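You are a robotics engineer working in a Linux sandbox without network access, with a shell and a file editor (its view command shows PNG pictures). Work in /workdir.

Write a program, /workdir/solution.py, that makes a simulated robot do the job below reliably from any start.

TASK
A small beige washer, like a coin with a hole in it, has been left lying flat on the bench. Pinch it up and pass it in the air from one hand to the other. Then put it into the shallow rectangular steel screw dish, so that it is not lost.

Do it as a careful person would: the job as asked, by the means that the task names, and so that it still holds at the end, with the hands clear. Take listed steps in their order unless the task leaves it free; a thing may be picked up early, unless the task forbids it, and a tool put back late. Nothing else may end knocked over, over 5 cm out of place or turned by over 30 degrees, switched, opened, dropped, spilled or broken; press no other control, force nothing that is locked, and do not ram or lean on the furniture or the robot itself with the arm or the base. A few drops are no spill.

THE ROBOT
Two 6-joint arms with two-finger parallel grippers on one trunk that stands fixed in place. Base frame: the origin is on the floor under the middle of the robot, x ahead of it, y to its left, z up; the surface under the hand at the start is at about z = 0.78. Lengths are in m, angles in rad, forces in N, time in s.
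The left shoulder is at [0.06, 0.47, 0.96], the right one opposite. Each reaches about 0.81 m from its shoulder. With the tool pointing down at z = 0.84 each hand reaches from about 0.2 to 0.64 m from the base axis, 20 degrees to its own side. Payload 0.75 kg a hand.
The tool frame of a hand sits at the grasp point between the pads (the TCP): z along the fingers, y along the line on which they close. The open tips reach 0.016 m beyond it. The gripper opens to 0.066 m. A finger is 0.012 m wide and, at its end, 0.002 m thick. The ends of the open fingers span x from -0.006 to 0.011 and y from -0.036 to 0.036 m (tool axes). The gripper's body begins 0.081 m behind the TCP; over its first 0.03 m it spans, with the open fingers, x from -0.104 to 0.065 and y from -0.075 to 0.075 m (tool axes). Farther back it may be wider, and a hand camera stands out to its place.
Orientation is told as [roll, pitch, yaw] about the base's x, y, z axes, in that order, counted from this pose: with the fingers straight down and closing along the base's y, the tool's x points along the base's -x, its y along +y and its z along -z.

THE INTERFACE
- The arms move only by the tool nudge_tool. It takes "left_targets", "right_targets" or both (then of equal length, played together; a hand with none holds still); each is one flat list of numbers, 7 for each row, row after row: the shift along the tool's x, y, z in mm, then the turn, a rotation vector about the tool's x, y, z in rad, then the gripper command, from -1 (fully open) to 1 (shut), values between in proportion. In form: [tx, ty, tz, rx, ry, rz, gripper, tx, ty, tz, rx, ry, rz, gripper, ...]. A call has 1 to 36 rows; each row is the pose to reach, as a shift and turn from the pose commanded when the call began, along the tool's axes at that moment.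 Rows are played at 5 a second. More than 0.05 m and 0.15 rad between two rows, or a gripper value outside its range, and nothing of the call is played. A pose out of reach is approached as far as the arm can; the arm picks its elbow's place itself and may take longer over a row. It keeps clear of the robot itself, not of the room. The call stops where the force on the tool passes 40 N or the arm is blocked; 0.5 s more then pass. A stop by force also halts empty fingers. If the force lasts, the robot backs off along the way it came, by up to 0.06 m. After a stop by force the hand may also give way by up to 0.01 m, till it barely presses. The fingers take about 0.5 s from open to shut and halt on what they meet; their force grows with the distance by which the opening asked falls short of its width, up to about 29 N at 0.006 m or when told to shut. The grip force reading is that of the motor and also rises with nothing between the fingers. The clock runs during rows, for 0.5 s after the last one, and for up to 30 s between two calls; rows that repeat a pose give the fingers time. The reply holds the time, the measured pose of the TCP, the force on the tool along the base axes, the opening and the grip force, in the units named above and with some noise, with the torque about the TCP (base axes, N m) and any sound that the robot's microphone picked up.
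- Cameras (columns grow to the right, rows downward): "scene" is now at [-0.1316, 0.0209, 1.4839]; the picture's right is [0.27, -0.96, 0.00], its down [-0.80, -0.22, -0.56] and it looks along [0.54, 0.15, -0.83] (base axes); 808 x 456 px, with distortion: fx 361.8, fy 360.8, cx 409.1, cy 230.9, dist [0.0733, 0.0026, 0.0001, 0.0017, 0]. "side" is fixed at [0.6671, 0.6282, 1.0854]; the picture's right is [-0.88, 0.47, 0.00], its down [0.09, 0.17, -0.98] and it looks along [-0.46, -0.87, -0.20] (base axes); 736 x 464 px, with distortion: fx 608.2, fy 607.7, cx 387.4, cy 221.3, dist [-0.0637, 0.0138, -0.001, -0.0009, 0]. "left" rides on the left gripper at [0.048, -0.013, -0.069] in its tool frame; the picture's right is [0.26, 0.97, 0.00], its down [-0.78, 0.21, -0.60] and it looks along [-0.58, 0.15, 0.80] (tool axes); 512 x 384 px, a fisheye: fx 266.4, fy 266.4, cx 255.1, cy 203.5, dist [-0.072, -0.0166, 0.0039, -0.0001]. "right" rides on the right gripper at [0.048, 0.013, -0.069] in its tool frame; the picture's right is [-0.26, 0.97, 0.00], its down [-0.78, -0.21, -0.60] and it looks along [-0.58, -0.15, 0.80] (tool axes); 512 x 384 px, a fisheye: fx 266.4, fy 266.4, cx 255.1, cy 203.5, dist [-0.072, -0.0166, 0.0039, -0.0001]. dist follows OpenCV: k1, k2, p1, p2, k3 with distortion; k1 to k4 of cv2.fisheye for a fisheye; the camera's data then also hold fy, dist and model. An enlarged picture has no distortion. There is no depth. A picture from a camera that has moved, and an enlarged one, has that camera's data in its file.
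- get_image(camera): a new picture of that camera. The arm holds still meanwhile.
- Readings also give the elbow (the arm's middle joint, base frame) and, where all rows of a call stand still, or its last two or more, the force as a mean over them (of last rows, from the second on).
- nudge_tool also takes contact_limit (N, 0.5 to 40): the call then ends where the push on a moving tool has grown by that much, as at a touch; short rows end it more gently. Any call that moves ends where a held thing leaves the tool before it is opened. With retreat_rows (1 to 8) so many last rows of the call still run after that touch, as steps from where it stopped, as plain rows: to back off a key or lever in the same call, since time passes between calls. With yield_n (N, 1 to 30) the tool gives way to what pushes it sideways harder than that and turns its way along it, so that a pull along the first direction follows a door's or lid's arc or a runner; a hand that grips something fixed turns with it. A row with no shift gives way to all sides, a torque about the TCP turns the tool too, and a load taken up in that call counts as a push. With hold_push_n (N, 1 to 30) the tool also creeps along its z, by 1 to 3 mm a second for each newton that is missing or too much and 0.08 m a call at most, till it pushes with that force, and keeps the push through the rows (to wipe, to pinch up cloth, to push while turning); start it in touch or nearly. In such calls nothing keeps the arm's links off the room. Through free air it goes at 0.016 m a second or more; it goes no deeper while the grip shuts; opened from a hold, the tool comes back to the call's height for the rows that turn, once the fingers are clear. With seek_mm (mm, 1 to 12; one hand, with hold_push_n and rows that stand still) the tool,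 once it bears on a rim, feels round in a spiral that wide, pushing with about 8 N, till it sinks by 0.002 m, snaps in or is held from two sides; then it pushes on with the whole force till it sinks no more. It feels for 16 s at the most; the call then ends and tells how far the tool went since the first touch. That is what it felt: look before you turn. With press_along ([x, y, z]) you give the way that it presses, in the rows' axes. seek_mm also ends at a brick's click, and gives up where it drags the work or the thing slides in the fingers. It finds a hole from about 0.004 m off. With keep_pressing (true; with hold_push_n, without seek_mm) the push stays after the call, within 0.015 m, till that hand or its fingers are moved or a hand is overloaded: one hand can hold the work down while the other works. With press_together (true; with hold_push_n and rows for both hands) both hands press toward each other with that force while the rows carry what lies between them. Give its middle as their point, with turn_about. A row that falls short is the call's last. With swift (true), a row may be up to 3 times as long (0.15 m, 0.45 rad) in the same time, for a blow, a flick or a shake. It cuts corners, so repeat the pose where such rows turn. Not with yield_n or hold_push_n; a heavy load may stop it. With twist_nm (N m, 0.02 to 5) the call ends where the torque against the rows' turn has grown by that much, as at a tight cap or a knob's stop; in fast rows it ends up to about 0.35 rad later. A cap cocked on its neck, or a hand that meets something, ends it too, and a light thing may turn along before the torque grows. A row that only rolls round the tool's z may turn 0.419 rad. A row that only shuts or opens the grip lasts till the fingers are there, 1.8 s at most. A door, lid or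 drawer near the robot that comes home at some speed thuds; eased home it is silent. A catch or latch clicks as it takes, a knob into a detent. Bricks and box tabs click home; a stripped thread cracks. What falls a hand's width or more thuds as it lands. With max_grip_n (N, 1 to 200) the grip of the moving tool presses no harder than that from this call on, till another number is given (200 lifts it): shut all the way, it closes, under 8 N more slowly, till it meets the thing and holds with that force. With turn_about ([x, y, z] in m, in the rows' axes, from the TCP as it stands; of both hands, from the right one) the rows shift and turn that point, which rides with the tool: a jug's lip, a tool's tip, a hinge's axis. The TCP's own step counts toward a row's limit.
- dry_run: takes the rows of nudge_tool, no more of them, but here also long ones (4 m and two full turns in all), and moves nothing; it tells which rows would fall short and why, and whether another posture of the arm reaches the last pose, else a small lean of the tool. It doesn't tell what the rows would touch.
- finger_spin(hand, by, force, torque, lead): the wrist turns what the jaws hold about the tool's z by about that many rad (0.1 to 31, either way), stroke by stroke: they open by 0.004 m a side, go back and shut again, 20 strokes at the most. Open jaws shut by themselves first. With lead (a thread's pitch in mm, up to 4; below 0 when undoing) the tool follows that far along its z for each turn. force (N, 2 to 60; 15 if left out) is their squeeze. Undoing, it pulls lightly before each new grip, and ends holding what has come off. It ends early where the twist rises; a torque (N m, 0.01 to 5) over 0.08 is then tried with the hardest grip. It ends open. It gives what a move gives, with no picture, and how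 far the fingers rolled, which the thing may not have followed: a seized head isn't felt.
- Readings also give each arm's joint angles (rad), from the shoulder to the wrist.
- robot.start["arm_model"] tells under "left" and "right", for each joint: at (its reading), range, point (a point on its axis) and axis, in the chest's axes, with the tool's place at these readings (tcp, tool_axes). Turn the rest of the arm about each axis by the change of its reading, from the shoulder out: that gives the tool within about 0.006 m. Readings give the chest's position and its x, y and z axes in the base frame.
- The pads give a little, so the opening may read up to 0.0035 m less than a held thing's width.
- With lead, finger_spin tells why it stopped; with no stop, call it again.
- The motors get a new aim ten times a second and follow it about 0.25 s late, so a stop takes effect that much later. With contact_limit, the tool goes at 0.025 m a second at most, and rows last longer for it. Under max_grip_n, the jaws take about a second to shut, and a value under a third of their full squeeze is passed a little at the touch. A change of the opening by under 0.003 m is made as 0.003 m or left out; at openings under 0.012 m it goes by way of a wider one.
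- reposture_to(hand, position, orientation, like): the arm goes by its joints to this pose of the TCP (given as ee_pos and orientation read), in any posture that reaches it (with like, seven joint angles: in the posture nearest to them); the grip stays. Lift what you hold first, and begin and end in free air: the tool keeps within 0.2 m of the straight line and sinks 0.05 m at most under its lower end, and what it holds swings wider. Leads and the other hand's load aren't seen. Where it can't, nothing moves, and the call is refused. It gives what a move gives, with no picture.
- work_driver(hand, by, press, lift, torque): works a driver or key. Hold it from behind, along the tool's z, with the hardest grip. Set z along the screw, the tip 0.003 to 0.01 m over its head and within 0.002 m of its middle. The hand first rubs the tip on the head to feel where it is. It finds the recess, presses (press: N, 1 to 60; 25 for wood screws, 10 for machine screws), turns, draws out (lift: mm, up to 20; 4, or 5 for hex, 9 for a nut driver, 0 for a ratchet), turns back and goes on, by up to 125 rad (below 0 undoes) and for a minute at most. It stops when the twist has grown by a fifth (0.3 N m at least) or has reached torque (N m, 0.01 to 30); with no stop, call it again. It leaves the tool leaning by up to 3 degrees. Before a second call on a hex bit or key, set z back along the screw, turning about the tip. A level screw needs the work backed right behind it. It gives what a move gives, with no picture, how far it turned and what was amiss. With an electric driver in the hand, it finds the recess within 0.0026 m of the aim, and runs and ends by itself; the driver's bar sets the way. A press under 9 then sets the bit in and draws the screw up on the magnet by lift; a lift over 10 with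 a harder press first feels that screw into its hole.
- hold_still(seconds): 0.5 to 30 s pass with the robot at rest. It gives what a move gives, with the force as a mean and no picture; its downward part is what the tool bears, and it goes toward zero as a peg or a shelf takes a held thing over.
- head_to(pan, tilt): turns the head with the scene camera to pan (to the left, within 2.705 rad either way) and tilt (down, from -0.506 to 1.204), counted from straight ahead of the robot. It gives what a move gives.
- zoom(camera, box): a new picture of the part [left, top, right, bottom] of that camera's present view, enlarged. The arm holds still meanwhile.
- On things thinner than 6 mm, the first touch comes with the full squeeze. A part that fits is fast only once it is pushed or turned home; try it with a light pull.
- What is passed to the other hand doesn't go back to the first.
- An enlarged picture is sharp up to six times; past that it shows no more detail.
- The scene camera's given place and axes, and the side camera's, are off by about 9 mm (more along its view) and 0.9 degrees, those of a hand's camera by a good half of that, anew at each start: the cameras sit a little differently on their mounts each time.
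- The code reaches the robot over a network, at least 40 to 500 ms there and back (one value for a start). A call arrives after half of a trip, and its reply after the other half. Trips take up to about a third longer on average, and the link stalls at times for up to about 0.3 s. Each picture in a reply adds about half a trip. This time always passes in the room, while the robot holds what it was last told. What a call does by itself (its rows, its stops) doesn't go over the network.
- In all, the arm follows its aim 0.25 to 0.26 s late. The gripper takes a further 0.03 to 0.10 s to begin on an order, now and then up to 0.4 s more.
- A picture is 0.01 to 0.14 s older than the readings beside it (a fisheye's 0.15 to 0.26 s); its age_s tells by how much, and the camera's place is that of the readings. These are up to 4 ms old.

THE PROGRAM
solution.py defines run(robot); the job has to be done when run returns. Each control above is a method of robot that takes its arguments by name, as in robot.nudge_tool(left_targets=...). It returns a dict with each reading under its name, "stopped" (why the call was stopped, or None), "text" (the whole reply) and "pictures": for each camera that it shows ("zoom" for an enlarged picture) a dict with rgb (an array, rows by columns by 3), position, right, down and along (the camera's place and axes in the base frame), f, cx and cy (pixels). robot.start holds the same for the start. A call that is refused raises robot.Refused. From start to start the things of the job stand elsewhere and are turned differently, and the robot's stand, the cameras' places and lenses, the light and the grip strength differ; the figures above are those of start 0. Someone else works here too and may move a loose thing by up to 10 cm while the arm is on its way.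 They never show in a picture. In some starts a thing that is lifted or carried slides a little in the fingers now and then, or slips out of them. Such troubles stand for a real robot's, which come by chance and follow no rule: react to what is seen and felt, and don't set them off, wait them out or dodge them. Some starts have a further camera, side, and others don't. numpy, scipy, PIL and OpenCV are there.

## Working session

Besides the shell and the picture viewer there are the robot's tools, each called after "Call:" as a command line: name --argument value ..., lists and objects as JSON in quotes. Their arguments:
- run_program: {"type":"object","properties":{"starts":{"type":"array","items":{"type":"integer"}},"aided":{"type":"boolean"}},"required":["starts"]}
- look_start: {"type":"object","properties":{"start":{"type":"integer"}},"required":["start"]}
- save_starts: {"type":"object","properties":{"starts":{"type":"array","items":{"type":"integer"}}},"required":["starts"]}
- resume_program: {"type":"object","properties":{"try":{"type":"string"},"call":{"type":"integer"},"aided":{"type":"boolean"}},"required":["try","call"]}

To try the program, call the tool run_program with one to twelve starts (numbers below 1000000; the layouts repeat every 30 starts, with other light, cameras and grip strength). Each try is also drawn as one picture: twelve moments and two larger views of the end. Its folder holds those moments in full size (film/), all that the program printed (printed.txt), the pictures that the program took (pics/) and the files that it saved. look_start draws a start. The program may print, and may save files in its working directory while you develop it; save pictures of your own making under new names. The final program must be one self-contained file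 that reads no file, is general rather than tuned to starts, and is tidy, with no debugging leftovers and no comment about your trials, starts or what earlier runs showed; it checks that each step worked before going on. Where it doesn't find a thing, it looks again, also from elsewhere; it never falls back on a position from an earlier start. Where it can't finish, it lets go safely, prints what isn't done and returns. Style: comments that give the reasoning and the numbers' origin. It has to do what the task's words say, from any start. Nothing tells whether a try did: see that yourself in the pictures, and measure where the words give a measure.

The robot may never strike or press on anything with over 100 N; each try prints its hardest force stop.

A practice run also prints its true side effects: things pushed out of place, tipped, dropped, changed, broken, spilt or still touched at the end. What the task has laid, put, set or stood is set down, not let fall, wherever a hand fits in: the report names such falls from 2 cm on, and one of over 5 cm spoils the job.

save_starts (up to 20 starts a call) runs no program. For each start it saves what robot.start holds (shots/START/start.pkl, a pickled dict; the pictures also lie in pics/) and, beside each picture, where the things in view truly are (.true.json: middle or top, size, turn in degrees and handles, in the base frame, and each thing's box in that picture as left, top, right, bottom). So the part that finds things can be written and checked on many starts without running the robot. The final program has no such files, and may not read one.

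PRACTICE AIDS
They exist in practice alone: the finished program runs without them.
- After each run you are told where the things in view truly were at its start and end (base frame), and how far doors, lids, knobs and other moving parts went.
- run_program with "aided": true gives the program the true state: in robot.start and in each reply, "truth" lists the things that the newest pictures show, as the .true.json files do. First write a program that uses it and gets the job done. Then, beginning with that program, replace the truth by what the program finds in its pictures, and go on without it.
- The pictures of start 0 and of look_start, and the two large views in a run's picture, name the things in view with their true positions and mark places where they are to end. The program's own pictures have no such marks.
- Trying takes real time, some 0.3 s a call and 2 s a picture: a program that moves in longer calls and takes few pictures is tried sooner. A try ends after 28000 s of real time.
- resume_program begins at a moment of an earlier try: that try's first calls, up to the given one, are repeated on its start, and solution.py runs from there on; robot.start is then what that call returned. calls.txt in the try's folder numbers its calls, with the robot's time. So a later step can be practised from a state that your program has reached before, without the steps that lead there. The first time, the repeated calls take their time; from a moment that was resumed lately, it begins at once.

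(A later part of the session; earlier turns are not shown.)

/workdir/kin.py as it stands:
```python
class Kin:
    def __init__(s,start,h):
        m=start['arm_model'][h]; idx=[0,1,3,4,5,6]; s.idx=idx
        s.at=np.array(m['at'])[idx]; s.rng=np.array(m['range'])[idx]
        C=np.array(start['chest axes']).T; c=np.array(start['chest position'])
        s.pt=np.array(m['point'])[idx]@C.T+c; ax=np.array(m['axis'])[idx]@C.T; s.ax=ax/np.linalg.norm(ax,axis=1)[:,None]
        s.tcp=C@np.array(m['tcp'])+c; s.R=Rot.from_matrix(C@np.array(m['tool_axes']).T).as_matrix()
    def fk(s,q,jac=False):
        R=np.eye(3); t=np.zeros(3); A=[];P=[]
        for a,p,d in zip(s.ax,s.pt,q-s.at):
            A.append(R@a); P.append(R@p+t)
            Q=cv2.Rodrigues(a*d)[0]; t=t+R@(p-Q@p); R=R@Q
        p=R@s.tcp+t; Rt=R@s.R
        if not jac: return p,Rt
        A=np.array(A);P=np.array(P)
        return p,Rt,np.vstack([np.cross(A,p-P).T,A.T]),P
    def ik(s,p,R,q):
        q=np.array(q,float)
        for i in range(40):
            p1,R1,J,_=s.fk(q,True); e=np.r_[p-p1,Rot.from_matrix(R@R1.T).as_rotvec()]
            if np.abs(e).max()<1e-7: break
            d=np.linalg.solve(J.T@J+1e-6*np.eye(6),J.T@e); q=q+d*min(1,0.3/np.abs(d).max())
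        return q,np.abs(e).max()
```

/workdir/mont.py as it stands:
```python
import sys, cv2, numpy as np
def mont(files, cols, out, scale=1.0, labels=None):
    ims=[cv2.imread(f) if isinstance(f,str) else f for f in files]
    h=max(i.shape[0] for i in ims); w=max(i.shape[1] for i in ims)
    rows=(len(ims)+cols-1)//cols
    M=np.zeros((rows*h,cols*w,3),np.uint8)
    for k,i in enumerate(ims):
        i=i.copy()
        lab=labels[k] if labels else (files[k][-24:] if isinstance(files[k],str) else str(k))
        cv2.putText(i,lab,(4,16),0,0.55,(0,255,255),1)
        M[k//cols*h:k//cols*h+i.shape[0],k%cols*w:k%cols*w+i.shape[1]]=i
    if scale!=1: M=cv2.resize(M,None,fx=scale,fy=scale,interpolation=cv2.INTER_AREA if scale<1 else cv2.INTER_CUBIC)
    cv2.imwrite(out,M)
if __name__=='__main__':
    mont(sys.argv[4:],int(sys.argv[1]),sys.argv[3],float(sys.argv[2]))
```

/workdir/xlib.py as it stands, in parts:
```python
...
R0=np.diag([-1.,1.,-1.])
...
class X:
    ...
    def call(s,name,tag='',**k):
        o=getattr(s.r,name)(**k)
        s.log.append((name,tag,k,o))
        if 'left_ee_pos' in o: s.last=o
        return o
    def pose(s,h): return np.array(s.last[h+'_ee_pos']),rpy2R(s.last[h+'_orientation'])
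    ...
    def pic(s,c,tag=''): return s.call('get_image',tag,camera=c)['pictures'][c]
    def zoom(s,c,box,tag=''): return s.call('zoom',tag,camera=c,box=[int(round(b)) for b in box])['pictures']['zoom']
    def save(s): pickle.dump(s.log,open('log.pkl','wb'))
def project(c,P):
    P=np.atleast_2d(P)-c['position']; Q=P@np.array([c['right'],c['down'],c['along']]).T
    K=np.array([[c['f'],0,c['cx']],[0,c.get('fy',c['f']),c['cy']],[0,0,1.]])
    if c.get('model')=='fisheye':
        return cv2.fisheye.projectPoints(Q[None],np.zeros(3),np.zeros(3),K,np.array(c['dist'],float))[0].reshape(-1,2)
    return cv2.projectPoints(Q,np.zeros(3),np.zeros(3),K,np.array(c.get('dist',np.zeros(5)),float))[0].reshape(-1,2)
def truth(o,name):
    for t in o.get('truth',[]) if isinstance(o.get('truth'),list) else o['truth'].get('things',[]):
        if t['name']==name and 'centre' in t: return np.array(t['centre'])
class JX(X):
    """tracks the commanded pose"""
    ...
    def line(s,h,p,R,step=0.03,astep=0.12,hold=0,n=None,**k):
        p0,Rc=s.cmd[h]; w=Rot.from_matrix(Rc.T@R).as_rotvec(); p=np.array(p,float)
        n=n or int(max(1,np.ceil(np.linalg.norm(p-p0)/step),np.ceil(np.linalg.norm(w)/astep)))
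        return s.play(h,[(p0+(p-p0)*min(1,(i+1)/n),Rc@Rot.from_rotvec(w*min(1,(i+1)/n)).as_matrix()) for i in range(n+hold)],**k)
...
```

```bash
cd /workdir; python3 -c "import matplotlib; print(matplotlib.__version__)"; cat > a2.py <<'E'
import pickle,numpy as np
np.set_printoptions(linewidth=250,suppress=True,precision=1)
for r in ('004_start0','004_start1'):
    rec=pickle.load(open(f'runs/{r}/rec.pkl','rb')); q0=rec[0][1]
    print(r,q0.round(3).tolist(), (rec[0][2]-q0)*1000)
    for j in range(6):
        R=[x for x in rec if x[0]==f'sw{j}']
        if j==0: print('cmd ',' '.join('%4.0f'%((x[1]-q0)[j]*1000) for x in R))
        print('q',j,' ',' '.join('%4.0f'%((x[2]-q0)[j]*1000) for x in R))
        print('   others span',np.ptp([x[2] for x in R],axis=0)*1000)
    for x in rec:
        if x[0][:3] in('big','hol','rep'): print(x[0],(x[1]-q0)[:3]*1000,'q-qc',(x[2]-x[1])*1000,x[6])
E
python3 a2.py
```

```text
004_start0 [0.931, 0.541, 1.394, 0.001, 1.207, 0.93] [-0.4 -9.1  2.3 -2.4 10.8 -1.3]
cmd     4    8   12   16   20   24   28   32   28   24   20   16   12    8    4    0   -4   -8  -12  -16  -20  -24  -28  -32  -36  -40  -36  -32  -28  -24  -20  -16  -12   -8   -4   -0
q 0      2    8   11   14   15   21   26   31   31   26   25   21   17   13   10    4    1   -1   -6  -14  -16  -21  -25  -31  -34  -38  -39  -37  -32  -29  -25  -20  -16  -11   -6   -3
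   others span [70.   6.2  3.   5.   7.1  6.3]
q 1     -3   -3    4    6    7   14   16   17   17   17   17   17   17   17   17   17   17   17   16   16   14   14    4    2   -4   -4   -4   -4   -4   -5   -5   -5   -5   -5   -5   -5
   others span [ 2.4 22.7  7.   4.1  8.6  1.7]
q 2     -4   -1    9   12   13   21   25   27   27   26   20   14   14    7    3   -1  -10  -15  -15  -15  -18  -24  -31  -38  -39  -40  -40  -36  -33  -33  -28  -21  -14  -10   -9   -9
   others span [ 1.9  6.3 66.9  5.9 12.3  2.5]
q 3     -3    2    2   11   12   18   23   23   23   23   23   15   15    6    6   -1   -3   -8  -11  -11  -20  -20  -27  -27  -35  -35  -35  -35  -28  -27  -27  -20  -20  -13  -11   -6
   others span [ 1.3  3.2 10.2 58.8 10.5  5.2]
q 4      6    6   12   11   20   21   21   31   36   34   34   19   18   16   16    3    4    4   -1  -11  -14  -15  -15  -27  -27  -27  -27  -27  -27  -27  -17  -17  -17   -4   -4   -3
   others span [ 1.2  1.9  2.5  4.3 63.4  2.2]
q 5      2    2    8   16   16   23   23   30   30   26   26   25   21   19    4    4    0    0   -3   -8  -14  -19  -19  -26  -31  -31  -31  -31  -31  -26  -26  -21  -15   -8   -8   -3
   others span [ 1.3  2.3  5.   2.5  8.7 61. ]
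big0_1 [60. -0.  0.] q-qc [-4.   6.4 -5.  -1.1  3.1 -1.3] 176.1
big0_1 [-0. -0.  0.] q-qc [ 3.   6.4 -5.4 -1.3  2.7 -0.1] 177.0
big0_1 [-60.  -0.   0.] q-qc [ 2.   6.6 -5.9 -2.3  1.   0. ] 177.8
big0_1 [ 0. -0.  0.] q-qc [-3.1  7.  -6.1 -1.2  0.7 -0.3] 178.6
big0_4 [60. -0.  0.] q-qc [-0.7  6.4 -6.4 -1.2  0.9  1.5] 180.0
big0_4 [-0. -0.  0.] q-qc [ 5.   6.6 -6.4 -2.7  2.6  2. ] 181.3
big0_4 [-60.  -0.   0.] q-qc [ 2.8  6.9 -7.6 -2.7  3.2  1.6] 182.9
big0_4 [ 0. -0.  0.] q-qc [-4.1  6.6 -7.4 -2.6  3.4  1.8] 184.3
big0_10 [60. -0.  0.] q-qc [ 0.3  7.3 -7.6 -2.6  5.7  1.9] 186.9
big0_10 [-0. -0.  0.] q-qc [ 3.8  6.8 -5.  -2.9  2.8  1.8] 189.5
big0_10 [-60.  -0.   0.] q-qc [ 2.5  6.7 -4.4 -2.3  3.3 -1.1] 192.1
big0_10 [ 0. -0.  0.] q-qc [-2.8  6.7 -8.3  1.2  5.9  0. ] 194.7
hold [ 0. -0.  0.] q-qc [ -1.4   7.5 -10.5   1.1   6.6  -0.1] 198.3
hold [ 0. -0.  0.] q-qc [  0.5   8.8 -13.4  -0.5   7.6  -0. ] 208.8
big1_1 [ 0. 60.  0.] q-qc [  0.6 -10.8  -6.3  -2.7   2.3   0.1] 209.6
big1_1 [ 0. -0.  0.] q-qc [ 0.2 36.1 -6.1  1.4  0.9  0.2] 210.4
big1_1 [  0. -60.   0.] q-qc [ 0.  36.9 -5.9 -1.   2.8 -0.1] 211.2
big1_1 [ 0. -0.  0.] q-qc [  0.3 -13.8  -2.7  -0.9   3.   -0. ] 212.1
big1_4 [-0. 60.  0.] q-qc [ -1.1 -10.5  -2.5  -1.3   0.6  -1.6] 213.5
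big1_4 [-0. -0.  0.] q-qc [-0.8 32.7 -1.2 -0.8 -1.4 -1.5] 214.9
big1_4 [ -0. -60.   0.] q-qc [-0.5 34.9 -1.1 -0.8 -0.8 -1.5] 216.3
big1_4 [-0. -0.  0.] q-qc [ 0.5 -9.1 -0.2 -2.5 -1.  -0.9] 217.7
big1_10 [-0. 60.  0.] q-qc [  1.  -13.7   3.1  -3.7  -3.9  -1.4] 220.3
big1_10 [-0. -0.  0.] q-qc [ 0.1 34.8 -0.1 -1.   3.2 -1.4] 222.9
big1_10 [ -0. -60.   0.] q-qc [ 0.1 35.4 -0.8 -1.1  6.3 -1.3] 225.5
big1_10 [-0. -0.  0.] q-qc [  0.4 -13.    1.7  -1.   -3.5  -1.3] 228.1
hold [-0. -0.  0.] q-qc [  0.5 -11.5   1.6  -1.1  -3.2  -1.7] 231.7
hold [-0. -0.  0.] q-qc [ 0.9 -9.   1.7 -1.  -2.7 -1.3] 242.3
big2_1 [-0. -0. 60.] q-qc [ 0.8 -8.6 -3.9 -0.7  1.2 -1.3] 243.1
big2_1 [-0. -0.  0.] q-qc [ 1.2 -8.9 18.7 -0.9  1.1 -1.5] 243.8
big2_1 [ -0.  -0. -60.] q-qc [ 0.5 -8.2 17.7 -0.8  1.  -1.4] 244.7
big2_1 [-0. -0.  0.] q-qc [ 1.  -8.5  1.2 -0.8 -3.4 -1.6] 245.5
big2_4 [ 0. -0. 60.] q-qc [ 1.  -8.1 -1.2 -0.9 -2.9 -1.4] 246.9
big2_4 [ 0. -0.  0.] q-qc [ 0.5 -7.2 11.  -1.1  2.7 -1.4] 248.3
big2_4 [  0.  -0. -60.] q-qc [ 0.2 -6.5 13.4 -1.2  2.8 -1.6] 250.0
big2_4 [ 0. -0.  0.] q-qc [ 0.9 -6.8 -1.3 -2.5 -1.5 -1.2] 251.3
big2_10 [ 0. -0. 60.] q-qc [-0.2 -6.7 -8.  -0.4 -0.7 -3.3] 253.9
big2_10 [ 0. -0.  0.] q-qc [-0.8 -6.2  5.5  2.4  6.  -5.1] 256.5
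big2_10 [  0.  -0. -60.] q-qc [-0.9 -5.1 12.5 -0.8  1.3 -1.2] 259.1
big2_10 [ 0. -0.  0.] q-qc [-1.4 -4.8  4.   0.7 -4.4 -1.8] 261.7
hold [ 0. -0.  0.] q-qc [-1.6 -4.6  6.5  1.1 -4.3 -1.4] 265.3
hold [ 0. -0.  0.] q-qc [-1.1 -3.7  8.7 -0.6 -4.3 -1.2] 275.9
repo [ 0. -0.  0.] q-qc [-1.   4.7  9.1 -0.7 -1.  -1.1] 276.7
004_start1 [0.931, 0.542, 1.392, 0.001, 1.208, 0.931] [ -1.  -13.9   0.7  -0.2   2.5  -3.3]
cmd     4    8   12   16   20   24   28   32   28   24   20   16   12    8    4    0   -4   -8  -12  -16  -20  -24  -28  -32  -36  -40  -36  -32  -28  -24  -20  -16  -12   -8   -4   -0
q 0      2    6    8   13   22   24   25   29   29   28   24   19   18   13    7    3    1   -5   -8  -13  -14  -18  -27  -29  -31  -35  -35  -34  -29  -27  -23  -20  -15  -11   -8   -3
   others span [64.   9.9  9.9  6.1 12.6  8.2]
q 1     -3   -3   -1    2   11   11   19   21   22   22   22   22   22   22   22   21   21   20   20   14   12    7    3    1    1   -8   -8   -9   -9  -10  -10  -10  -10  -10  -10  -10
   others span [ 2.1 32.3  9.6  5.  14.1  2.8]
q 2     -1    3    7    7   18   18   20   23   23   22   22   12    8    4   -1   -1   -2   -6   -7  -13  -17  -18  -34  -36  -37  -40  -41  -38  -38  -35  -31  -29  -23  -17  -10  -10
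   others span [ 1.   7.9 63.5  5.  10.   2.2]
q 3     -3    4    8   12   13   17   23   26   26   26   26   18   17    9    8    8   -4   -4  -13  -13  -13  -22  -22  -31  -31  -39  -39  -39  -31  -26  -26  -18  -18  -10  -10   -2
   others span [ 1.1  3.5  8.  64.3  5.6  6.2]
q 4      1    2   11   11   16   20   27   29   29   28   25   25   12   12   12   11    1   -3   -9  -11  -11  -22  -22  -21  -38  -38  -38  -37  -36  -20  -20  -20  -20   -8   -8   -8
   others span [ 1.1  1.5  2.4  5.4 66.4  5.5]
q 5      3    5    5   13   13   13   27   29   29   25   24   18   16   16   12    9    5   -2   -3   -6   -8  -18  -18  -17  -30  -32  -31  -31  -31  -26  -23  -21  -20  -20   -7   -7
   others span [ 1.9  1.9  5.8  4.9 12.3 60.9]
big0_1 [60. -0.  0.] q-qc [-3.8  3.4 -6.5 -0.5  1.6 -3.4] 196.4
big0_1 [-0. -0.  0.] q-qc [ 4.3  3.4 -4.9 -2.1  0.6 -0.5] 197.3
big0_1 [-60.  -0.   0.] q-qc [ 2.5  2.1  3.3 -2.4 -3.9 -0.6] 198.2
big0_1 [ 0. -0.  0.] q-qc [-4.3  3.   2.3 -0.6 -3.2 -0.5] 199.0
big0_4 [60. -0.  0.] q-qc [-1.8  3.5  3.7 -0.6 -4.3 -0.6] 200.5
big0_4 [-0. -0.  0.] q-qc [ 0.9  2.7  3.7 -0.8 -4.2 -2.1] 202.0
big0_4 [-60.  -0.   0.] q-qc [ 2.6  2.   4.2 -0.9 -4.  -2. ] 203.5
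big0_4 [ 0. -0.  0.] q-qc [-5.8  2.8  3.1 -0.4 -4.1 -1.9] 205.0
big0_10 [60. -0.  0.] q-qc [-5.3  3.7 -1.5 -0.2  4.2 -0.3] 207.7
big0_10 [-0. -0.  0.] q-qc [ 0.4  2.6 -0.9 -1.   2.9 -2. ] 210.4
big0_10 [-60.  -0.   0.] q-qc [ 3.5  2.1 -0.  -0.5  1.3 -1.8] 213.1
big0_10 [ 0. -0.  0.] q-qc [-4.7  2.5 -0.   1.1 -0.9 -1.7] 215.8
hold [ 0. -0.  0.] q-qc [-3.7  3.  -1.6  1.1 -0.8 -1.5] 219.5
hold [ 0. -0.  0.] q-qc [-2.6  3.6 -3.6  1.4 -1.3 -1.5] 230.2
big1_1 [ 0. 60.  0.] q-qc [-0.7 -8.8 -4.5 -2.5 -0.9  1.2] 231.1
big1_1 [ 0. -0.  0.] q-qc [-0.  26.8 -3.3 -2.9  1.7  3.2] 232.0
big1_1 [ -0. -60.   0.] q-qc [ 0.3 28.6 -1.6 -0.4  2.6  1.6] 232.9
big1_1 [-0. -0.  0.] q-qc [ -0.8 -17.5  -1.    1.8  -0.6  -0.4] 233.9
big1_4 [-0. 60.  0.] q-qc [ -0.7 -13.5  -1.2  -0.2  -0.9  -0.3] 235.5
big1_4 [-0. -0.  0.] q-qc [-0.3 35.5 -3.5 -0.3  4.4  1.4] 237.0
big1_4 [ -0. -60.   0.] q-qc [ 0.4 27.2 -2.3 -0.6  3.6  1.6] 238.5
big1_4 [-0. -0.  0.] q-qc [ -0.3 -13.9  -2.7   1.1  -0.7   1.3] 240.0
big1_10 [-0. 60.  0.] q-qc [ -0.1 -13.9  -1.   -1.   -2.6  -0.5] 242.7
big1_10 [-0. -0.  0.] q-qc [ 0.  30.9 -0.8  1.  -0.7 -0.6] 245.4
big1_10 [ -0. -60.   0.] q-qc [ 0.3 34.7 -3.5 -0.8  8.1 -2.1] 248.1
big1_10 [-0. -0.  0.] q-qc [  0.2 -15.3   1.   -2.4  -4.3  -3.5] 250.8
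hold [-0. -0.  0.] q-qc [ -0.3 -13.3   1.1  -2.2  -3.9  -3.6] 254.4
hold [-0. -0.  0.] q-qc [ -0.5 -10.4   2.1  -2.2  -4.9  -3.7] 265.1
big2_1 [-0. -0. 60.] q-qc [ -0.6 -10.3 -11.4  -0.6  -1.9  -3.9] 266.0
big2_1 [-0. -0.  0.] q-qc [-0.6 -9.6 12.3 -3.3 -1.1 -3.4] 267.0
big2_1 [ -0.  -0. -60.] q-qc [-0.9 -9.  15.6 -2.7 -0.6 -3.9] 267.9
big2_1 [-0. -0.  0.] q-qc [-0.4 -9.7  2.8 -0.7 -4.4 -3.8] 268.7
big2_4 [ 0. -0. 60.] q-qc [-1.  -9.7 -2.6 -0.5 -7.3 -3.8] 270.2
big2_4 [ 0. -0.  0.] q-qc [ 0.8 -8.3  9.  -0.9 -0.3 -1.5] 271.7
big2_4 [  0.  -0. -60.] q-qc [ 0.7 -7.8 10.4 -0.6 -0.3 -1.7] 273.2
big2_4 [ 0. -0.  0.] q-qc [ 0.9 -8.1 -5.8  1.2 -2.4 -2.1] 274.7
big2_10 [ 0. -0. 60.] q-qc [ 0.9 -6.  -7.  -2.6 -4.3 -1.6] 277.4
big2_10 [ 0. -0.  0.] q-qc [ 0.5 -4.8  4.2 -1.9  4.1  1.7] 280.1
big2_10 [ -0.  -0. -60.] q-qc [-0.1 -4.4  2.4  0.7  4.1 -2. ] 282.8
big2_10 [ 0. -0.  0.] q-qc [ 0.4 -4.  -3.7 -2.6 -2.9 -1.9] 285.5
hold [ 0. -0.  0.] q-qc [-0.1 -3.6 -2.9 -0.9 -2.3 -1.7] 289.2
hold [ 0. -0.  0.] q-qc [-0.3 -3.  -0.9 -0.2 -0.5 -1.8] 299.9
repo [ 0. -0.  0.] q-qc [-0.4  1.2  5.8 -0.3 -4.4 -1.6] 300.7Traceback (most recent call last):
  File "<string>", line 1, in <module>
    import matplotlib; print(matplotlib.__version__)
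    ^^^^^^^^^^^^^^^^^
ModuleNotFoundError: No module named 'matplotlib'
```

```bash
cd /workdir; cat > a3.py <<'E'
exec(open('xlib.py').read()); exec(open('kin.py').read())
np.set_printoptions(linewidth=220,suppress=True,precision=2)
st=pickle.load(open('shots/0/start.pkl','rb'))
def frame(z,x):
    z=np.array(z,float)/np.linalg.norm(z); x=np.array(x,float); x-=z*(x@z); x/=np.linalg.norm(x); return np.array([x,np.cross(z,x),z]).T
for h,s in(('left',1),('right',-1)):
    K=Kin(st,h)
    for P in ([0.36,0,1.05],[0.36,0.06,0.92],[0.42,0.04,0.92],[0.3,0,1.05]):
      for xd in ([0,0,-1],[-1,0,0],[-1,0,1],[-1,0,-1],[0,0,1]):
        R=frame([0,-s,0],xd); p=np.array(P)+[0,s*0.016,0]
        q=K.at.copy(); p0,Ra=K.fk(q); w=Rot.from_matrix(Ra.T@R).as_rotvec()
        for t in np.linspace(0,1,20): q,e=K.ik(p0+(p-p0)*t,Ra@Rot.from_rotvec(w*t).as_matrix(),q)
        print(h,P,xd,q,'%.0e'%e,'ok' if np.all((q>K.rng[:,0])&(q<K.rng[:,1])) else 'LIMIT','elbow',K.fk(q,True)[3][2])
E
python3 a3.py
cat > e3.py <<'E'
def frame(z,x):
    z=np.array(z,float)/np.linalg.norm(z); x=np.array(x,float); x-=z*(x@z); x/=np.linalg.norm(x); return np.array([x,np.cross(z,x),z]).T
def run(robot):
    x=JX(robot); h='left'
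    try:
        x.line('right',[0.3,-0.25,1.08],R0)
        S=robot.start['pictures']['side']; P=np.array([0.40,0.2,1.0]); d=S['position']-P; d[2]=0; d/=np.linalg.norm(d)
        x.grip[h]=0.4
        for xd in (np.cross([0,0,1],d),-d):
            x.line(h,P+[0,0,0.07],frame([0,0,-1],xd))
            u,v=project(S,x.pose(h)[0])[0]
            x.zoom('side',[max(0,u-300),0,u+300,v+40],'body')
            x.zoom('side',[u-62,v-45,u+62,v+35],'tip')
        x.call('head_to',pan=0.0,tilt=0.8)
        P=np.array([0.36,0,1.05])
        x.line('left',P+[0,0.1,0],frame([0,-1,0],[-1,0,-1]))
        x.line('right',P-[0,0.1,0],frame([0,1,0],[-1,0,1]))
        x.line('left',P+[0,0.016,0],frame([0,-1,0],[-1,0,-1]))
        x.line('right',P-[0,0.05,0],frame([0,1,0],[-1,0,1]))
        print(x.last['text'])
        c=x.pic('scene');x.pic('left');x.pic('right');x.pic('side')
        u,v=project(c,P)[0]; x.zoom('scene',[u-70,v-40,u+70,v+40])
        x.zoom('left',[170,70,340,200]);x.zoom('right',[170,70,340,200])
    finally:
        x.save()
E
cat kin.py xlib.py e3.py > solution.py
```

```text
left [0.36, 0, 1.05] [0, 0, -1] [ 0.7   0.32  1.88  2.03  1.02 -2.33] 7e-10 ok elbow [0.17 0.37 1.23]
left [0.36, 0, 1.05] [-1, 0, 0] [ 0.7   0.32  1.88  2.03  1.02 -0.76] 4e-10 ok elbow [0.17 0.37 1.23]
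left [0.36, 0, 1.05] [-1, 0, 1] [0.7  0.32 1.88 2.03 1.02 0.02] 1e-10 ok elbow [0.17 0.37 1.23]
left [0.36, 0, 1.05] [-1, 0, -1] [ 0.7   0.32  1.88  2.03  1.02 -1.55] 2e-10 ok elbow [0.17 0.37 1.23]
left [0.36, 0, 1.05] [0, 0, 1] [0.7  0.32 1.88 2.03 1.02 0.81] 1e-10 ok elbow [0.17 0.37 1.23]
left [0.36, 0.06, 0.92] [0, 0, -1] [ 0.57  0.56  2.07  2.08  1.3  -2.7 ] 3e-10 ok elbow [0.24 0.36 1.18]
left [0.36, 0.06, 0.92] [-1, 0, 0] [ 0.57  0.56  2.07  2.08  1.3  -1.13] 1e-10 ok elbow [0.24 0.36 1.18]
left [0.36, 0.06, 0.92] [-1, 0, 1] [ 0.57  0.56  2.07  2.08  1.3  -0.35] 1e-10 ok elbow [0.24 0.36 1.18]
left [0.36, 0.06, 0.92] [-1, 0, -1] [ 0.57  0.56  2.07  2.08  1.3  -1.92] 2e-10 ok elbow [0.24 0.36 1.18]
left [0.36, 0.06, 0.92] [0, 0, 1] [0.57 0.56 2.07 2.09 1.3  0.44] 1e-10 ok elbow [0.24 0.36 1.18]
left [0.42, 0.04, 0.92] [0, 0, -1] [ 0.54  0.68  1.8   2.01  1.25 -2.55] 3e-10 ok elbow [0.26 0.35 1.16]
left [0.42, 0.04, 0.92] [-1, 0, 0] [ 0.54  0.68  1.8   2.01  1.25 -0.98] 9e-11 ok elbow [0.26 0.35 1.16]
left [0.42, 0.04, 0.92] [-1, 0, 1] [ 0.54  0.68  1.8   2.01  1.25 -0.2 ] 7e-11 ok elbow [0.26 0.35 1.16]
left [0.42, 0.04, 0.92] [-1, 0, -1] [ 0.54  0.68  1.8   2.01  1.25 -1.77] 2e-10 ok elbow [0.26 0.35 1.16]
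left [0.42, 0.04, 0.92] [0, 0, 1] [0.54 0.68 1.8  2.01 1.25 0.59] 6e-11 ok elbow [0.26 0.35 1.16]
left [0.3, 0, 1.05] [0, 0, -1] [ 0.81  0.2   2.06  2.17  0.98 -2.45] 7e-10 ok elbow [0.14 0.38 1.24]
left [0.3, 0, 1.05] [-1, 0, 0] [ 0.81  0.2   2.06  2.17  0.98 -0.88] 1e-09 ok elbow [0.14 0.38 1.24]
left [0.3, 0, 1.05] [-1, 0, 1] [ 0.81  0.2   2.06  2.17  0.98 -0.1 ] 4e-10 ok elbow [0.14 0.38 1.24]
left [0.3, 0, 1.05] [-1, 0, -1] [ 0.81  0.2   2.06  2.17  0.98 -1.67] 4e-10 ok elbow [0.14 0.38 1.24]
left [0.3, 0, 1.05] [0, 0, 1] [0.81 0.2  2.06 2.17 0.98 0.69] 1e-10 ok elbow [0.14 0.38 1.24]
right [0.36, 0, 1.05] [0, 0, -1] [ 0.7   0.32  1.88  2.03  1.02 -2.33] 3e-10 ok elbow [ 0.17 -0.37  1.23]
right [0.36, 0, 1.05] [-1, 0, 0] [ 0.7   0.32  1.88  2.03  1.02 -0.76] 2e-10 ok elbow [ 0.17 -0.37  1.23]
right [0.36, 0, 1.05] [-1, 0, 1] [0.7  0.32 1.88 2.03 1.02 0.02] 8e-11 ok elbow [ 0.17 -0.37  1.23]
right [0.36, 0, 1.05] [-1, 0, -1] [ 0.7   0.32  1.88  2.03  1.02 -1.55] 1e-10 ok elbow [ 0.17 -0.37  1.23]
right [0.36, 0, 1.05] [0, 0, 1] [0.7  0.32 1.88 2.03 1.02 0.81] 9e-11 ok elbow [ 0.17 -0.37  1.23]
right [0.36, 0.06, 0.92] [0, 0, -1] [ 0.81  0.71  1.73  2.24  1.08 -2.61] 2e-10 ok elbow [ 0.23 -0.3   1.15]
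right [0.36, 0.06, 0.92] [-1, 0, 0] [ 0.81  0.71  1.73  2.24  1.08 -1.04] 1e-10 ok elbow [ 0.23 -0.3   1.15]
right [0.36, 0.06, 0.92] [-1, 0, 1] [ 0.81  0.71  1.73  2.24  1.08 -0.26] 1e-10 ok elbow [ 0.23 -0.3   1.15]
right [0.36, 0.06, 0.92] [-1, 0, -1] [ 0.81  0.71  1.73  2.24  1.08 -1.83] 2e-10 ok elbow [ 0.23 -0.3   1.15]
right [0.36, 0.06, 0.92] [0, 0, 1] [0.81 0.71 1.73 2.25 1.08 0.53] 1e-10 ok elbow [ 0.23 -0.3   1.15]
right [0.42, 0.04, 0.92] [0, 0, -1] [ 0.69  0.78  1.58  2.09  1.11 -2.48] 3e-10 ok elbow [ 0.26 -0.31  1.13]
right [0.42, 0.04, 0.92] [-1, 0, 0] [ 0.69  0.78  1.58  2.09  1.11 -0.91] 1e-10 ok elbow [ 0.26 -0.31  1.13]
right [0.42, 0.04, 0.92] [-1, 0, 1] [ 0.69  0.78  1.58  2.09  1.11 -0.13] 8e-11 ok elbow [ 0.26 -0.31  1.13]
right [0.42, 0.04, 0.92] [-1, 0, -1] [ 0.69  0.78  1.58  2.09  1.11 -1.7 ] 2e-10 ok elbow [ 0.26 -0.31  1.13]
right [0.42, 0.04, 0.92] [0, 0, 1] [0.69 0.78 1.58 2.1  1.11 0.66] 8e-11 ok elbow [ 0.26 -0.31  1.13]
right [0.3, 0, 1.05] [0, 0, -1] [ 0.81  0.2   2.06  2.16  0.98 -2.45] 3e-10 ok elbow [ 0.14 -0.38  1.24]
right [0.3, 0, 1.05] [-1, 0, 0] [ 0.81  0.2   2.06  2.16  0.98 -0.88] 6e-10 ok elbow [ 0.14 -0.38  1.24]
right [0.3, 0, 1.05] [-1, 0, 1] [ 0.81  0.2   2.06  2.17  0.98 -0.1 ] 2e-10 ok elbow [ 0.14 -0.38  1.24]
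right [0.3, 0, 1.05] [-1, 0, -1] [ 0.81  0.2   2.06  2.16  0.98 -1.66] 2e-10 ok elbow [ 0.14 -0.38  1.24]
right [0.3, 0, 1.05] [0, 0, 1] [0.81 0.2  2.06 2.17 0.98 0.69] 1e-10 ok elbow [ 0.14 -0.38  1.24]
```

Call:
run_program --starts '[0]' --aided true

```text
start 0: the program crashed; ended at 4 s after 3 calls; force stops 0; side effects: none; picture: runs/005_start0/film.png
truly, at the start (base frame, m): washer middle [0.36, 0.011, 0.781], turned 112.0 degrees; screw dish top [0.49, 0.0, 0.783], turned -90.0 degrees; fan rotor middle [0.397, -0.26, 0.885], turned to -0.0 degrees (shut 0.0, open 360.0); scorched fuse middle [0.321, -0.13, 0.783], turned -60.0 degrees; battery middle [0.3, -0.062, 0.787], turned 5.0 degrees; fume fan switch middle [0.359, -0.215, 0.802], turned to -12.0 degrees (shut -12.0, open 12.0); fume fan middle [0.4, -0.26, 0.867], turned -90.0 degrees; battery middle [0.3, 0.012, 0.787], turned -10.0 degrees; black test lead middle [0.349, 0.189, 0.789]; screw dish middle [0.49, 0.0, 0.787], turned -90.0 degrees; red test lead middle [0.317, 0.319, 0.793]; bench power supply switch middle [0.564, -0.224, 0.814], turned to -12.0 degrees (shut -12.0, open 12.0); black meter plug middle [0.338, 0.358, 0.812], turned -84.0 degrees; red meter plug middle [0.351, 0.359, 0.812], turned -84.0 degrees; fume fan plug middle [0.44, -0.403, 0.88], turned 180.0 degrees; voltage dial middle [0.556, -0.278, 0.813], turned to 0.0 degrees (shut 0.0, open 270.0)
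truly, at the end (base frame, m): washer middle [0.36, 0.011, 0.781], turned 112.0 degrees; screw dish top [0.49, 0.0, 0.783], turned -90.0 degrees; fan rotor middle [0.397, -0.26, 0.885], turned to -0.0 degrees (shut 0.0, open 360.0); fume fan middle [0.4, -0.26, 0.867], turned -90.0 degrees; fume fan plug middle [0.44, -0.403, 0.88], turned 180.0 degrees; fume fan switch middle [0.359, -0.215, 0.802], turned to -12.0 degrees (shut -12.0, open 12.0); black test lead middle [0.349, 0.189, 0.789]; red meter plug middle [0.351, 0.359, 0.812], turned -84.0 degrees; black meter plug middle [0.338, 0.358, 0.812], turned -84.0 degrees; fork terminal middle [0.46, 0.292, 0.785], turned -90.0 degrees; black test probe middle [0.511, 0.26, 0.785], turned -148.0 degrees; red test lead middle [0.317, 0.319, 0.793]; scorched fuse middle [0.321, -0.13, 0.783], turned -60.0 degrees; multimeter dial middle [0.381, 0.388, 0.81], turned to 0.0 degrees (shut 0.0, open 324.0); fume fan cord middle [0.429, -0.37, 0.802]; multimeter middle [0.386, 0.389, 0.794], turned -84.0 degrees
truly, parts that move: fan rotor turns from 0 (shut) to 360 (open) degrees: -0 at the start, -0 to -0 on the way, -0 at the end; fume fan switch turns from -12 (shut) to 12 (open) degrees: -12 at the start, -12 to -12 on the way, -12 at the end; bench power supply switch turns from -12 (shut) to 12 (open) degrees: -12 at the start, -12 to -12 on the way, -12 at the end; voltage dial turns from 0 (shut) to 270 (open) degrees: 0 at the start, 0 to 0 on the way, 0 at the end; multimeter dial turns from 0 (shut) to 324 (open) degrees: 0 at the start, 0 to 0 on the way, 0 at the end
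Traceback (most recent call last):
  File "solution.py", line 109, in run
    x.zoom('side',[max(0,u-300),0,u+300,v+40],'body')
    ~~~~~~^^^^^^^^^^^^^^^^^^^^^^^^^^^^^^^^^^^^^^^^^^^
  File "solution.py", line 60, in zoom
    def zoom(s,c,box,tag=''): return s.call('zoom',tag,camera=c,box=[int(round(b)) for b in box])['pictures']['zoom']
                                     ~~~~~~^^^^^^^^^^^^^^^^^^^^^^^^^^^^^^^^^^^^^^^^^^^^^^^^^^^^^^
  File "solution.py", line 33, in call
    o=getattr(s.r,name)(**k)
Refused: 739 is not a number from 0 to 736
```

```bash
cd /workdir; python3 - <<'E'
s=open('xlib.py').read()
s=s.replace("""    def zoom(s,c,box,tag=''): return""","""    def zoom(s,c,box,tag=''):
        H,W=s.r.start['pictures'][c]['rgb'].shape[:2]; box=np.clip(box,0,[W,H,W,H])
        return""")
open('xlib.py','w').write(s)
E
cat kin.py xlib.py e3.py > solution.py
```

```text
(no output)
```

Call:
run_program --starts '[0]' --aided true

```text
start 0: the program ran to its end; ended at 20 s after 19 calls; force stops 0; side effects: none; picture: runs/006_start0/film.png
truly, at the start (base frame, m): washer middle [0.36, 0.011, 0.781], turned 112.0 degrees; screw dish top [0.49, 0.0, 0.783], turned -90.0 degrees; fan rotor middle [0.397, -0.26, 0.885], turned to -0.0 degrees (shut 0.0, open 360.0); scorched fuse middle [0.321, -0.13, 0.783], turned -60.0 degrees; battery middle [0.3, -0.062, 0.787], turned 5.0 degrees; fume fan switch middle [0.359, -0.215, 0.802], turned to -12.0 degrees (shut -12.0, open 12.0); fume fan middle [0.4, -0.26, 0.867], turned -90.0 degrees; battery middle [0.3, 0.012, 0.787], turned -10.0 degrees; black test lead middle [0.349, 0.189, 0.789]; screw dish middle [0.49, 0.0, 0.787], turned -90.0 degrees; red test lead middle [0.317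, 0.319, 0.793]; bench power supply switch middle [0.564, -0.224, 0.814], turned to -12.0 degrees (shut -12.0, open 12.0); black meter plug middle [0.338, 0.358, 0.812], turned -84.0 degrees; red meter plug middle [0.351, 0.359, 0.812], turned -84.0 degrees; fume fan plug middle [0.44, -0.403, 0.88], turned 180.0 degrees; voltage dial middle [0.556, -0.278, 0.813], turned to 0.0 degrees (shut 0.0, open 270.0)
truly, at the end (base frame, m): washer middle [0.36, 0.011, 0.781], turned 112.0 degrees; screw dish top [0.49, 0.0, 0.783], turned -90.0 degrees; battery middle [0.3, -0.062, 0.787], turned 5.0 degrees; battery middle [0.3, 0.012, 0.787], turned -10.0 degrees; fan rotor middle [0.397, -0.26, 0.885], turned to -0.0 degrees (shut 0.0, open 360.0); scorched fuse middle [0.321, -0.13, 0.783], turned -60.0 degrees; fume fan switch middle [0.359, -0.215, 0.802], turned to -12.0 degrees (shut -12.0, open 12.0); screw dish middle [0.49, 0.0, 0.787], turned -90.0 degrees; fume fan middle [0.4, -0.26, 0.867], turned -90.0 degrees; black test lead middle [0.349, 0.189, 0.789]; bench power supply switch middle [0.564, -0.224, 0.814], turned to -12.0 degrees (shut -12.0, open 12.0); pliers middle [0.607, 0.135, 0.788], turned -98.0 degrees; soldering iron cord middle [0.623, -0.081, 0.785]; black test probe middle [0.511, 0.26, 0.785], turned -148.0 degrees; voltage dial middle [0.556, -0.278, 0.813], turned to 0.0 degrees (shut 0.0, open 270.0); fume fan plug middle [0.44, -0.403, 0.88], turned 180.0 degrees
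truly, parts that move: fan rotor turns from 0 (shut) to 360 (open) degrees: -0 at the start, -0 to -0 on the way, -0 at the end; fume fan switch turns from -12 (shut) to 12 (open) degrees: -12 at the start, -12 to -12 on the way, -12 at the end; bench power supply switch turns from -12 (shut) to 12 (open) degrees: -12 at the start, -12 to -12 on the way, -12 at the end; voltage dial turns from 0 (shut) to 270 (open) degrees: 0 at the start, 0 to 0 on the way, 0 at the end; multimeter dial turns from 0 (shut) to 324 (open) degrees: 0 at the start, 0 to 0 on the way, 0 at the end
clock: 18.8
left_ee_pos: [0.3576, 0.0178, 1.0513]
left_orientation: [-1.574, -0.789, 0.005]
left_wrist_force: [-8.9, 9.0, 1.9]
left_torque: [-0.17, -0.11, -0.36]
left_opening: 0.0203
left_gripper_force: 0.1
left_joint angles: [0.705, 0.307, 0.0, 1.895, 2.039, 1.019, -1.557]
left_elbow: [0.1719, 0.374, 1.228]
right_ee_pos: [0.3575, -0.0519, 1.0528]
right_orientation: [1.578, 0.784, 0.009]
right_wrist_force: [-8.7, -8.1, 2.7]
right_torque: [0.13, -0.04, 0.34]
right_opening: 0.0659
right_gripper_force: 0.1
right_joint angles: [0.632, 0.251, 0.0, 1.979, 1.995, 1.093, 0.016]
right_elbow: [0.1669, -0.3919, 1.236]
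right joints allow a turn about the tool's z of: [2.967, -2.967]
chest position: [-0.0, -0.0001, 0.96]
chest axes: [[1.0, 0.0, 0.0], [0.0, 1.0, 0.0], [0.0, 0.0, 1.0]]
head pan, tilt: [0.002, 0.798]
```

```bash
cd /workdir; P=runs/006_start0/pics; ls $P | grep png | tr '\n' ' '; Z=($(ls $P/*zoom.png)); python3 mont.py 2 1 v/a.png ${Z[@]:0:5} $(ls $P/*side.png|tail -1);  python3 mont.py 4 0.9 v/b.png $(ls $P/*left.png|tail -1) $(ls $P/*right.png|tail -1) ${Z[@]:5:2}
```

```text
000_left.png 000_right.png 000_scene.png 000_side.png 003_zoom.png 004_zoom.png 007_zoom.png 008_zoom.png 016_scene.png 017_left.png 018_right.png 019_side.png 020_zoom.png 021_zoom.png 022_zoom.png 
```

View /workdir/v/a.png

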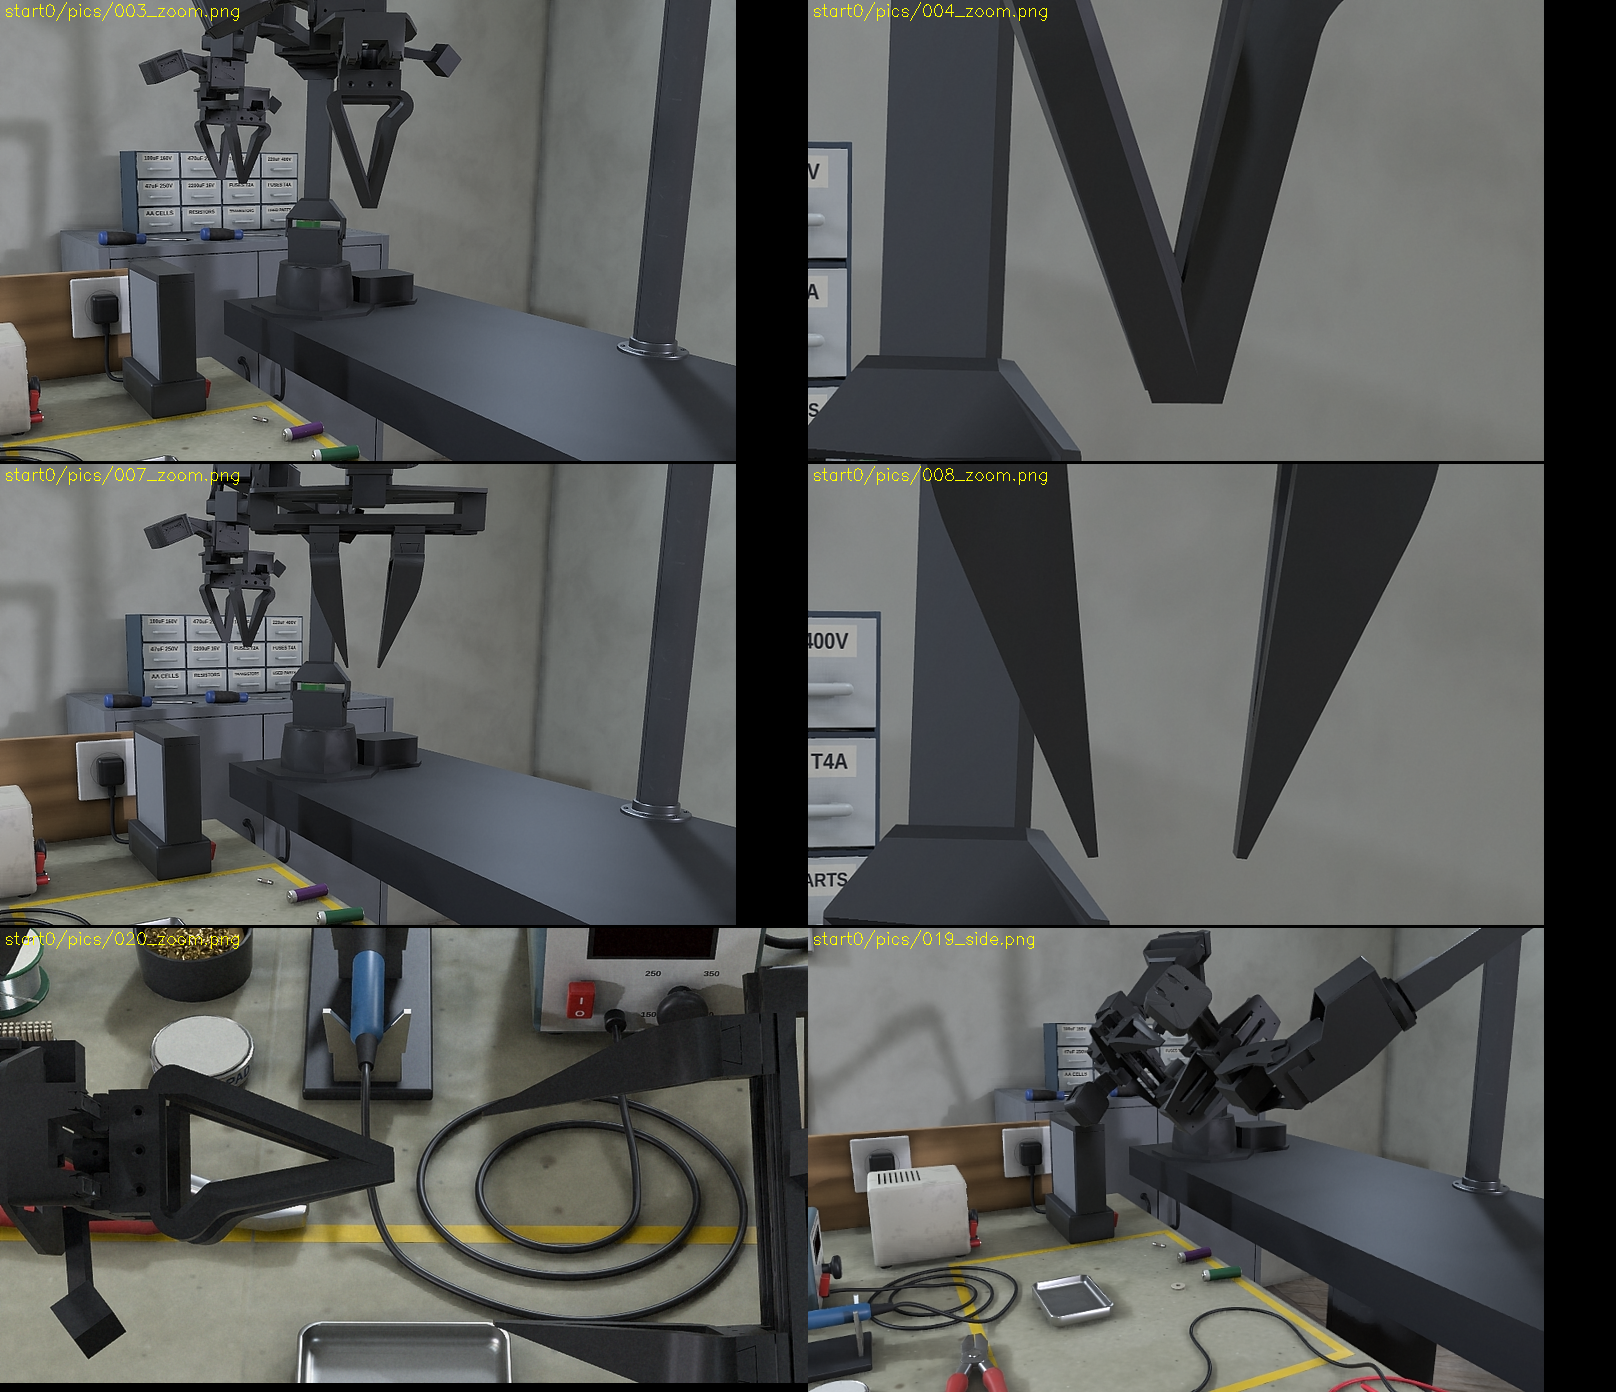

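View /workdir/v/b.png

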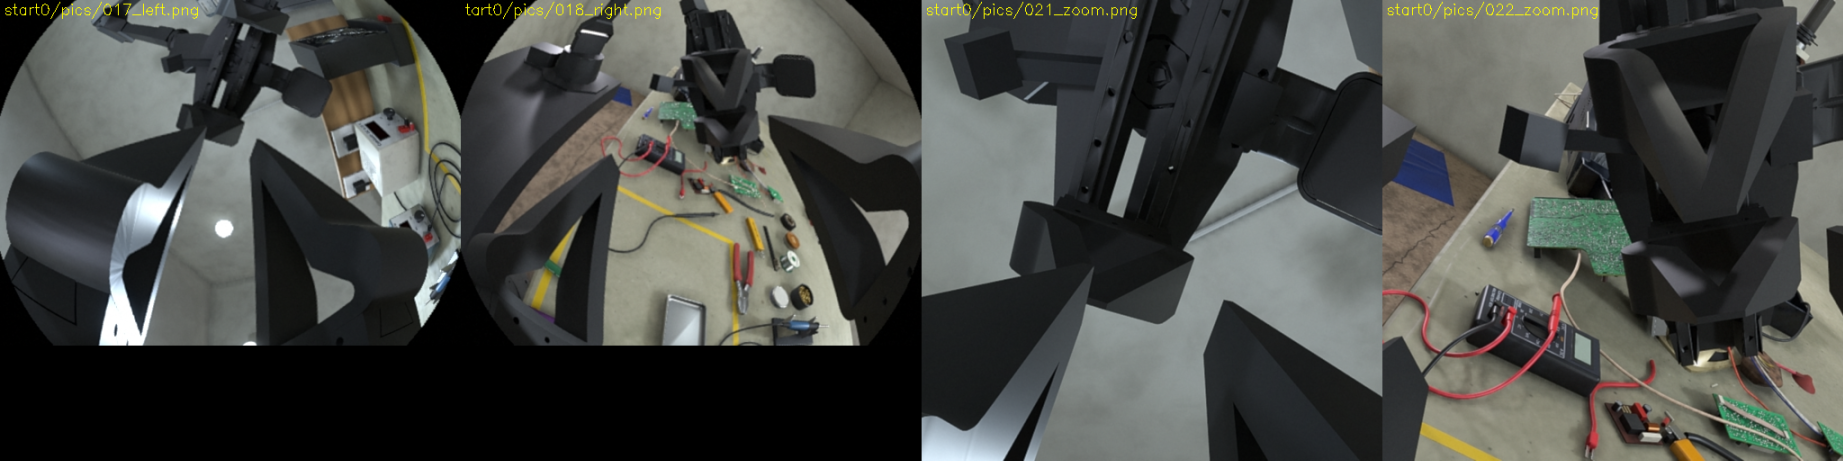

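```bash
cd /workdir; cat > e4.py <<'E'
def frame(z,x):
    z=np.array(z,float)/np.linalg.norm(z); x=np.array(x,float); x-=z*(x@z); x/=np.linalg.norm(x); return np.array([x,np.cross(z,x),z]).T
def run(robot):
    x=JX(robot)
    try:
        W=truth(robot.start,'washer')
        x.call('head_to',pan=0.0,tilt=0.95)
        x.line('left',[0.3,0.25,1.08],R0); x.line('right',[0.3,-0.25,1.08],R0)
        c=x.pic('scene'); 
        uv=project(c,[[0.22,0.28,0.78],[0.22,-0.28,0.78],[0.62,0,0.78]])
        x.zoom('scene',[uv[0,0],uv[2,1],uv[1,0],uv[0,1]],'wide')
        h='left' if W[1]>0 else 'right'; s=1 if h=='left' else -1
        R=frame([0,0,-1],np.array([0.06,0.47*s,0])-W*[1,1,0])
        x.line(h,W+[0,0,0.2],R)
        x.line(h,W+[0,0,0.13],R); x.pic(h,'h130')
        x.zoom(h,[140,70,370,220],'tips')
        x.line(h,W+[0,0,0.07],R); x.pic(h,'h70')
        W2=truth(x.last if 'truth' in x.last else x.log[-1][3],'washer'); W2=truth(x.log[-1][3],'washer') if truth(x.log[-1][3],'washer') is not None else W
        print('moved',W2-W); W=W2
        x.grip[h]=0.0
        for z in (0.10,0.07,0.05,0.035):
            x.line(h,W+[0,0,z],R,step=0.015); c=x.pic(h,'f%d'%(z*1000))
            u,v=project(c,W)[0]; r=65
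            x.zoom(h,[u-r,v-r,u+r,v+r],'z%d'%(z*1000))
        x.line(h,W+[0,0,0.1],R)
        o='right' if h=='left' else 'left'
        x.line(h,[0.3,0.25*s,1.08],R0)
        x.line(o,[0.38,-0.03*s,0.93],R0); x.pic(o,'other'); x.zoom(o,[140,70,370,220],'tips')
        x.grip[o]=0.2; x.line(o,[0.38,-0.03*s,0.93],R0,hold=3); x.zoom(o,[190,90,320,220],'tips2')
    finally:
        x.save()
E
cat kin.py xlib.py e4.py > solution.py
```

```text
(no output)
```

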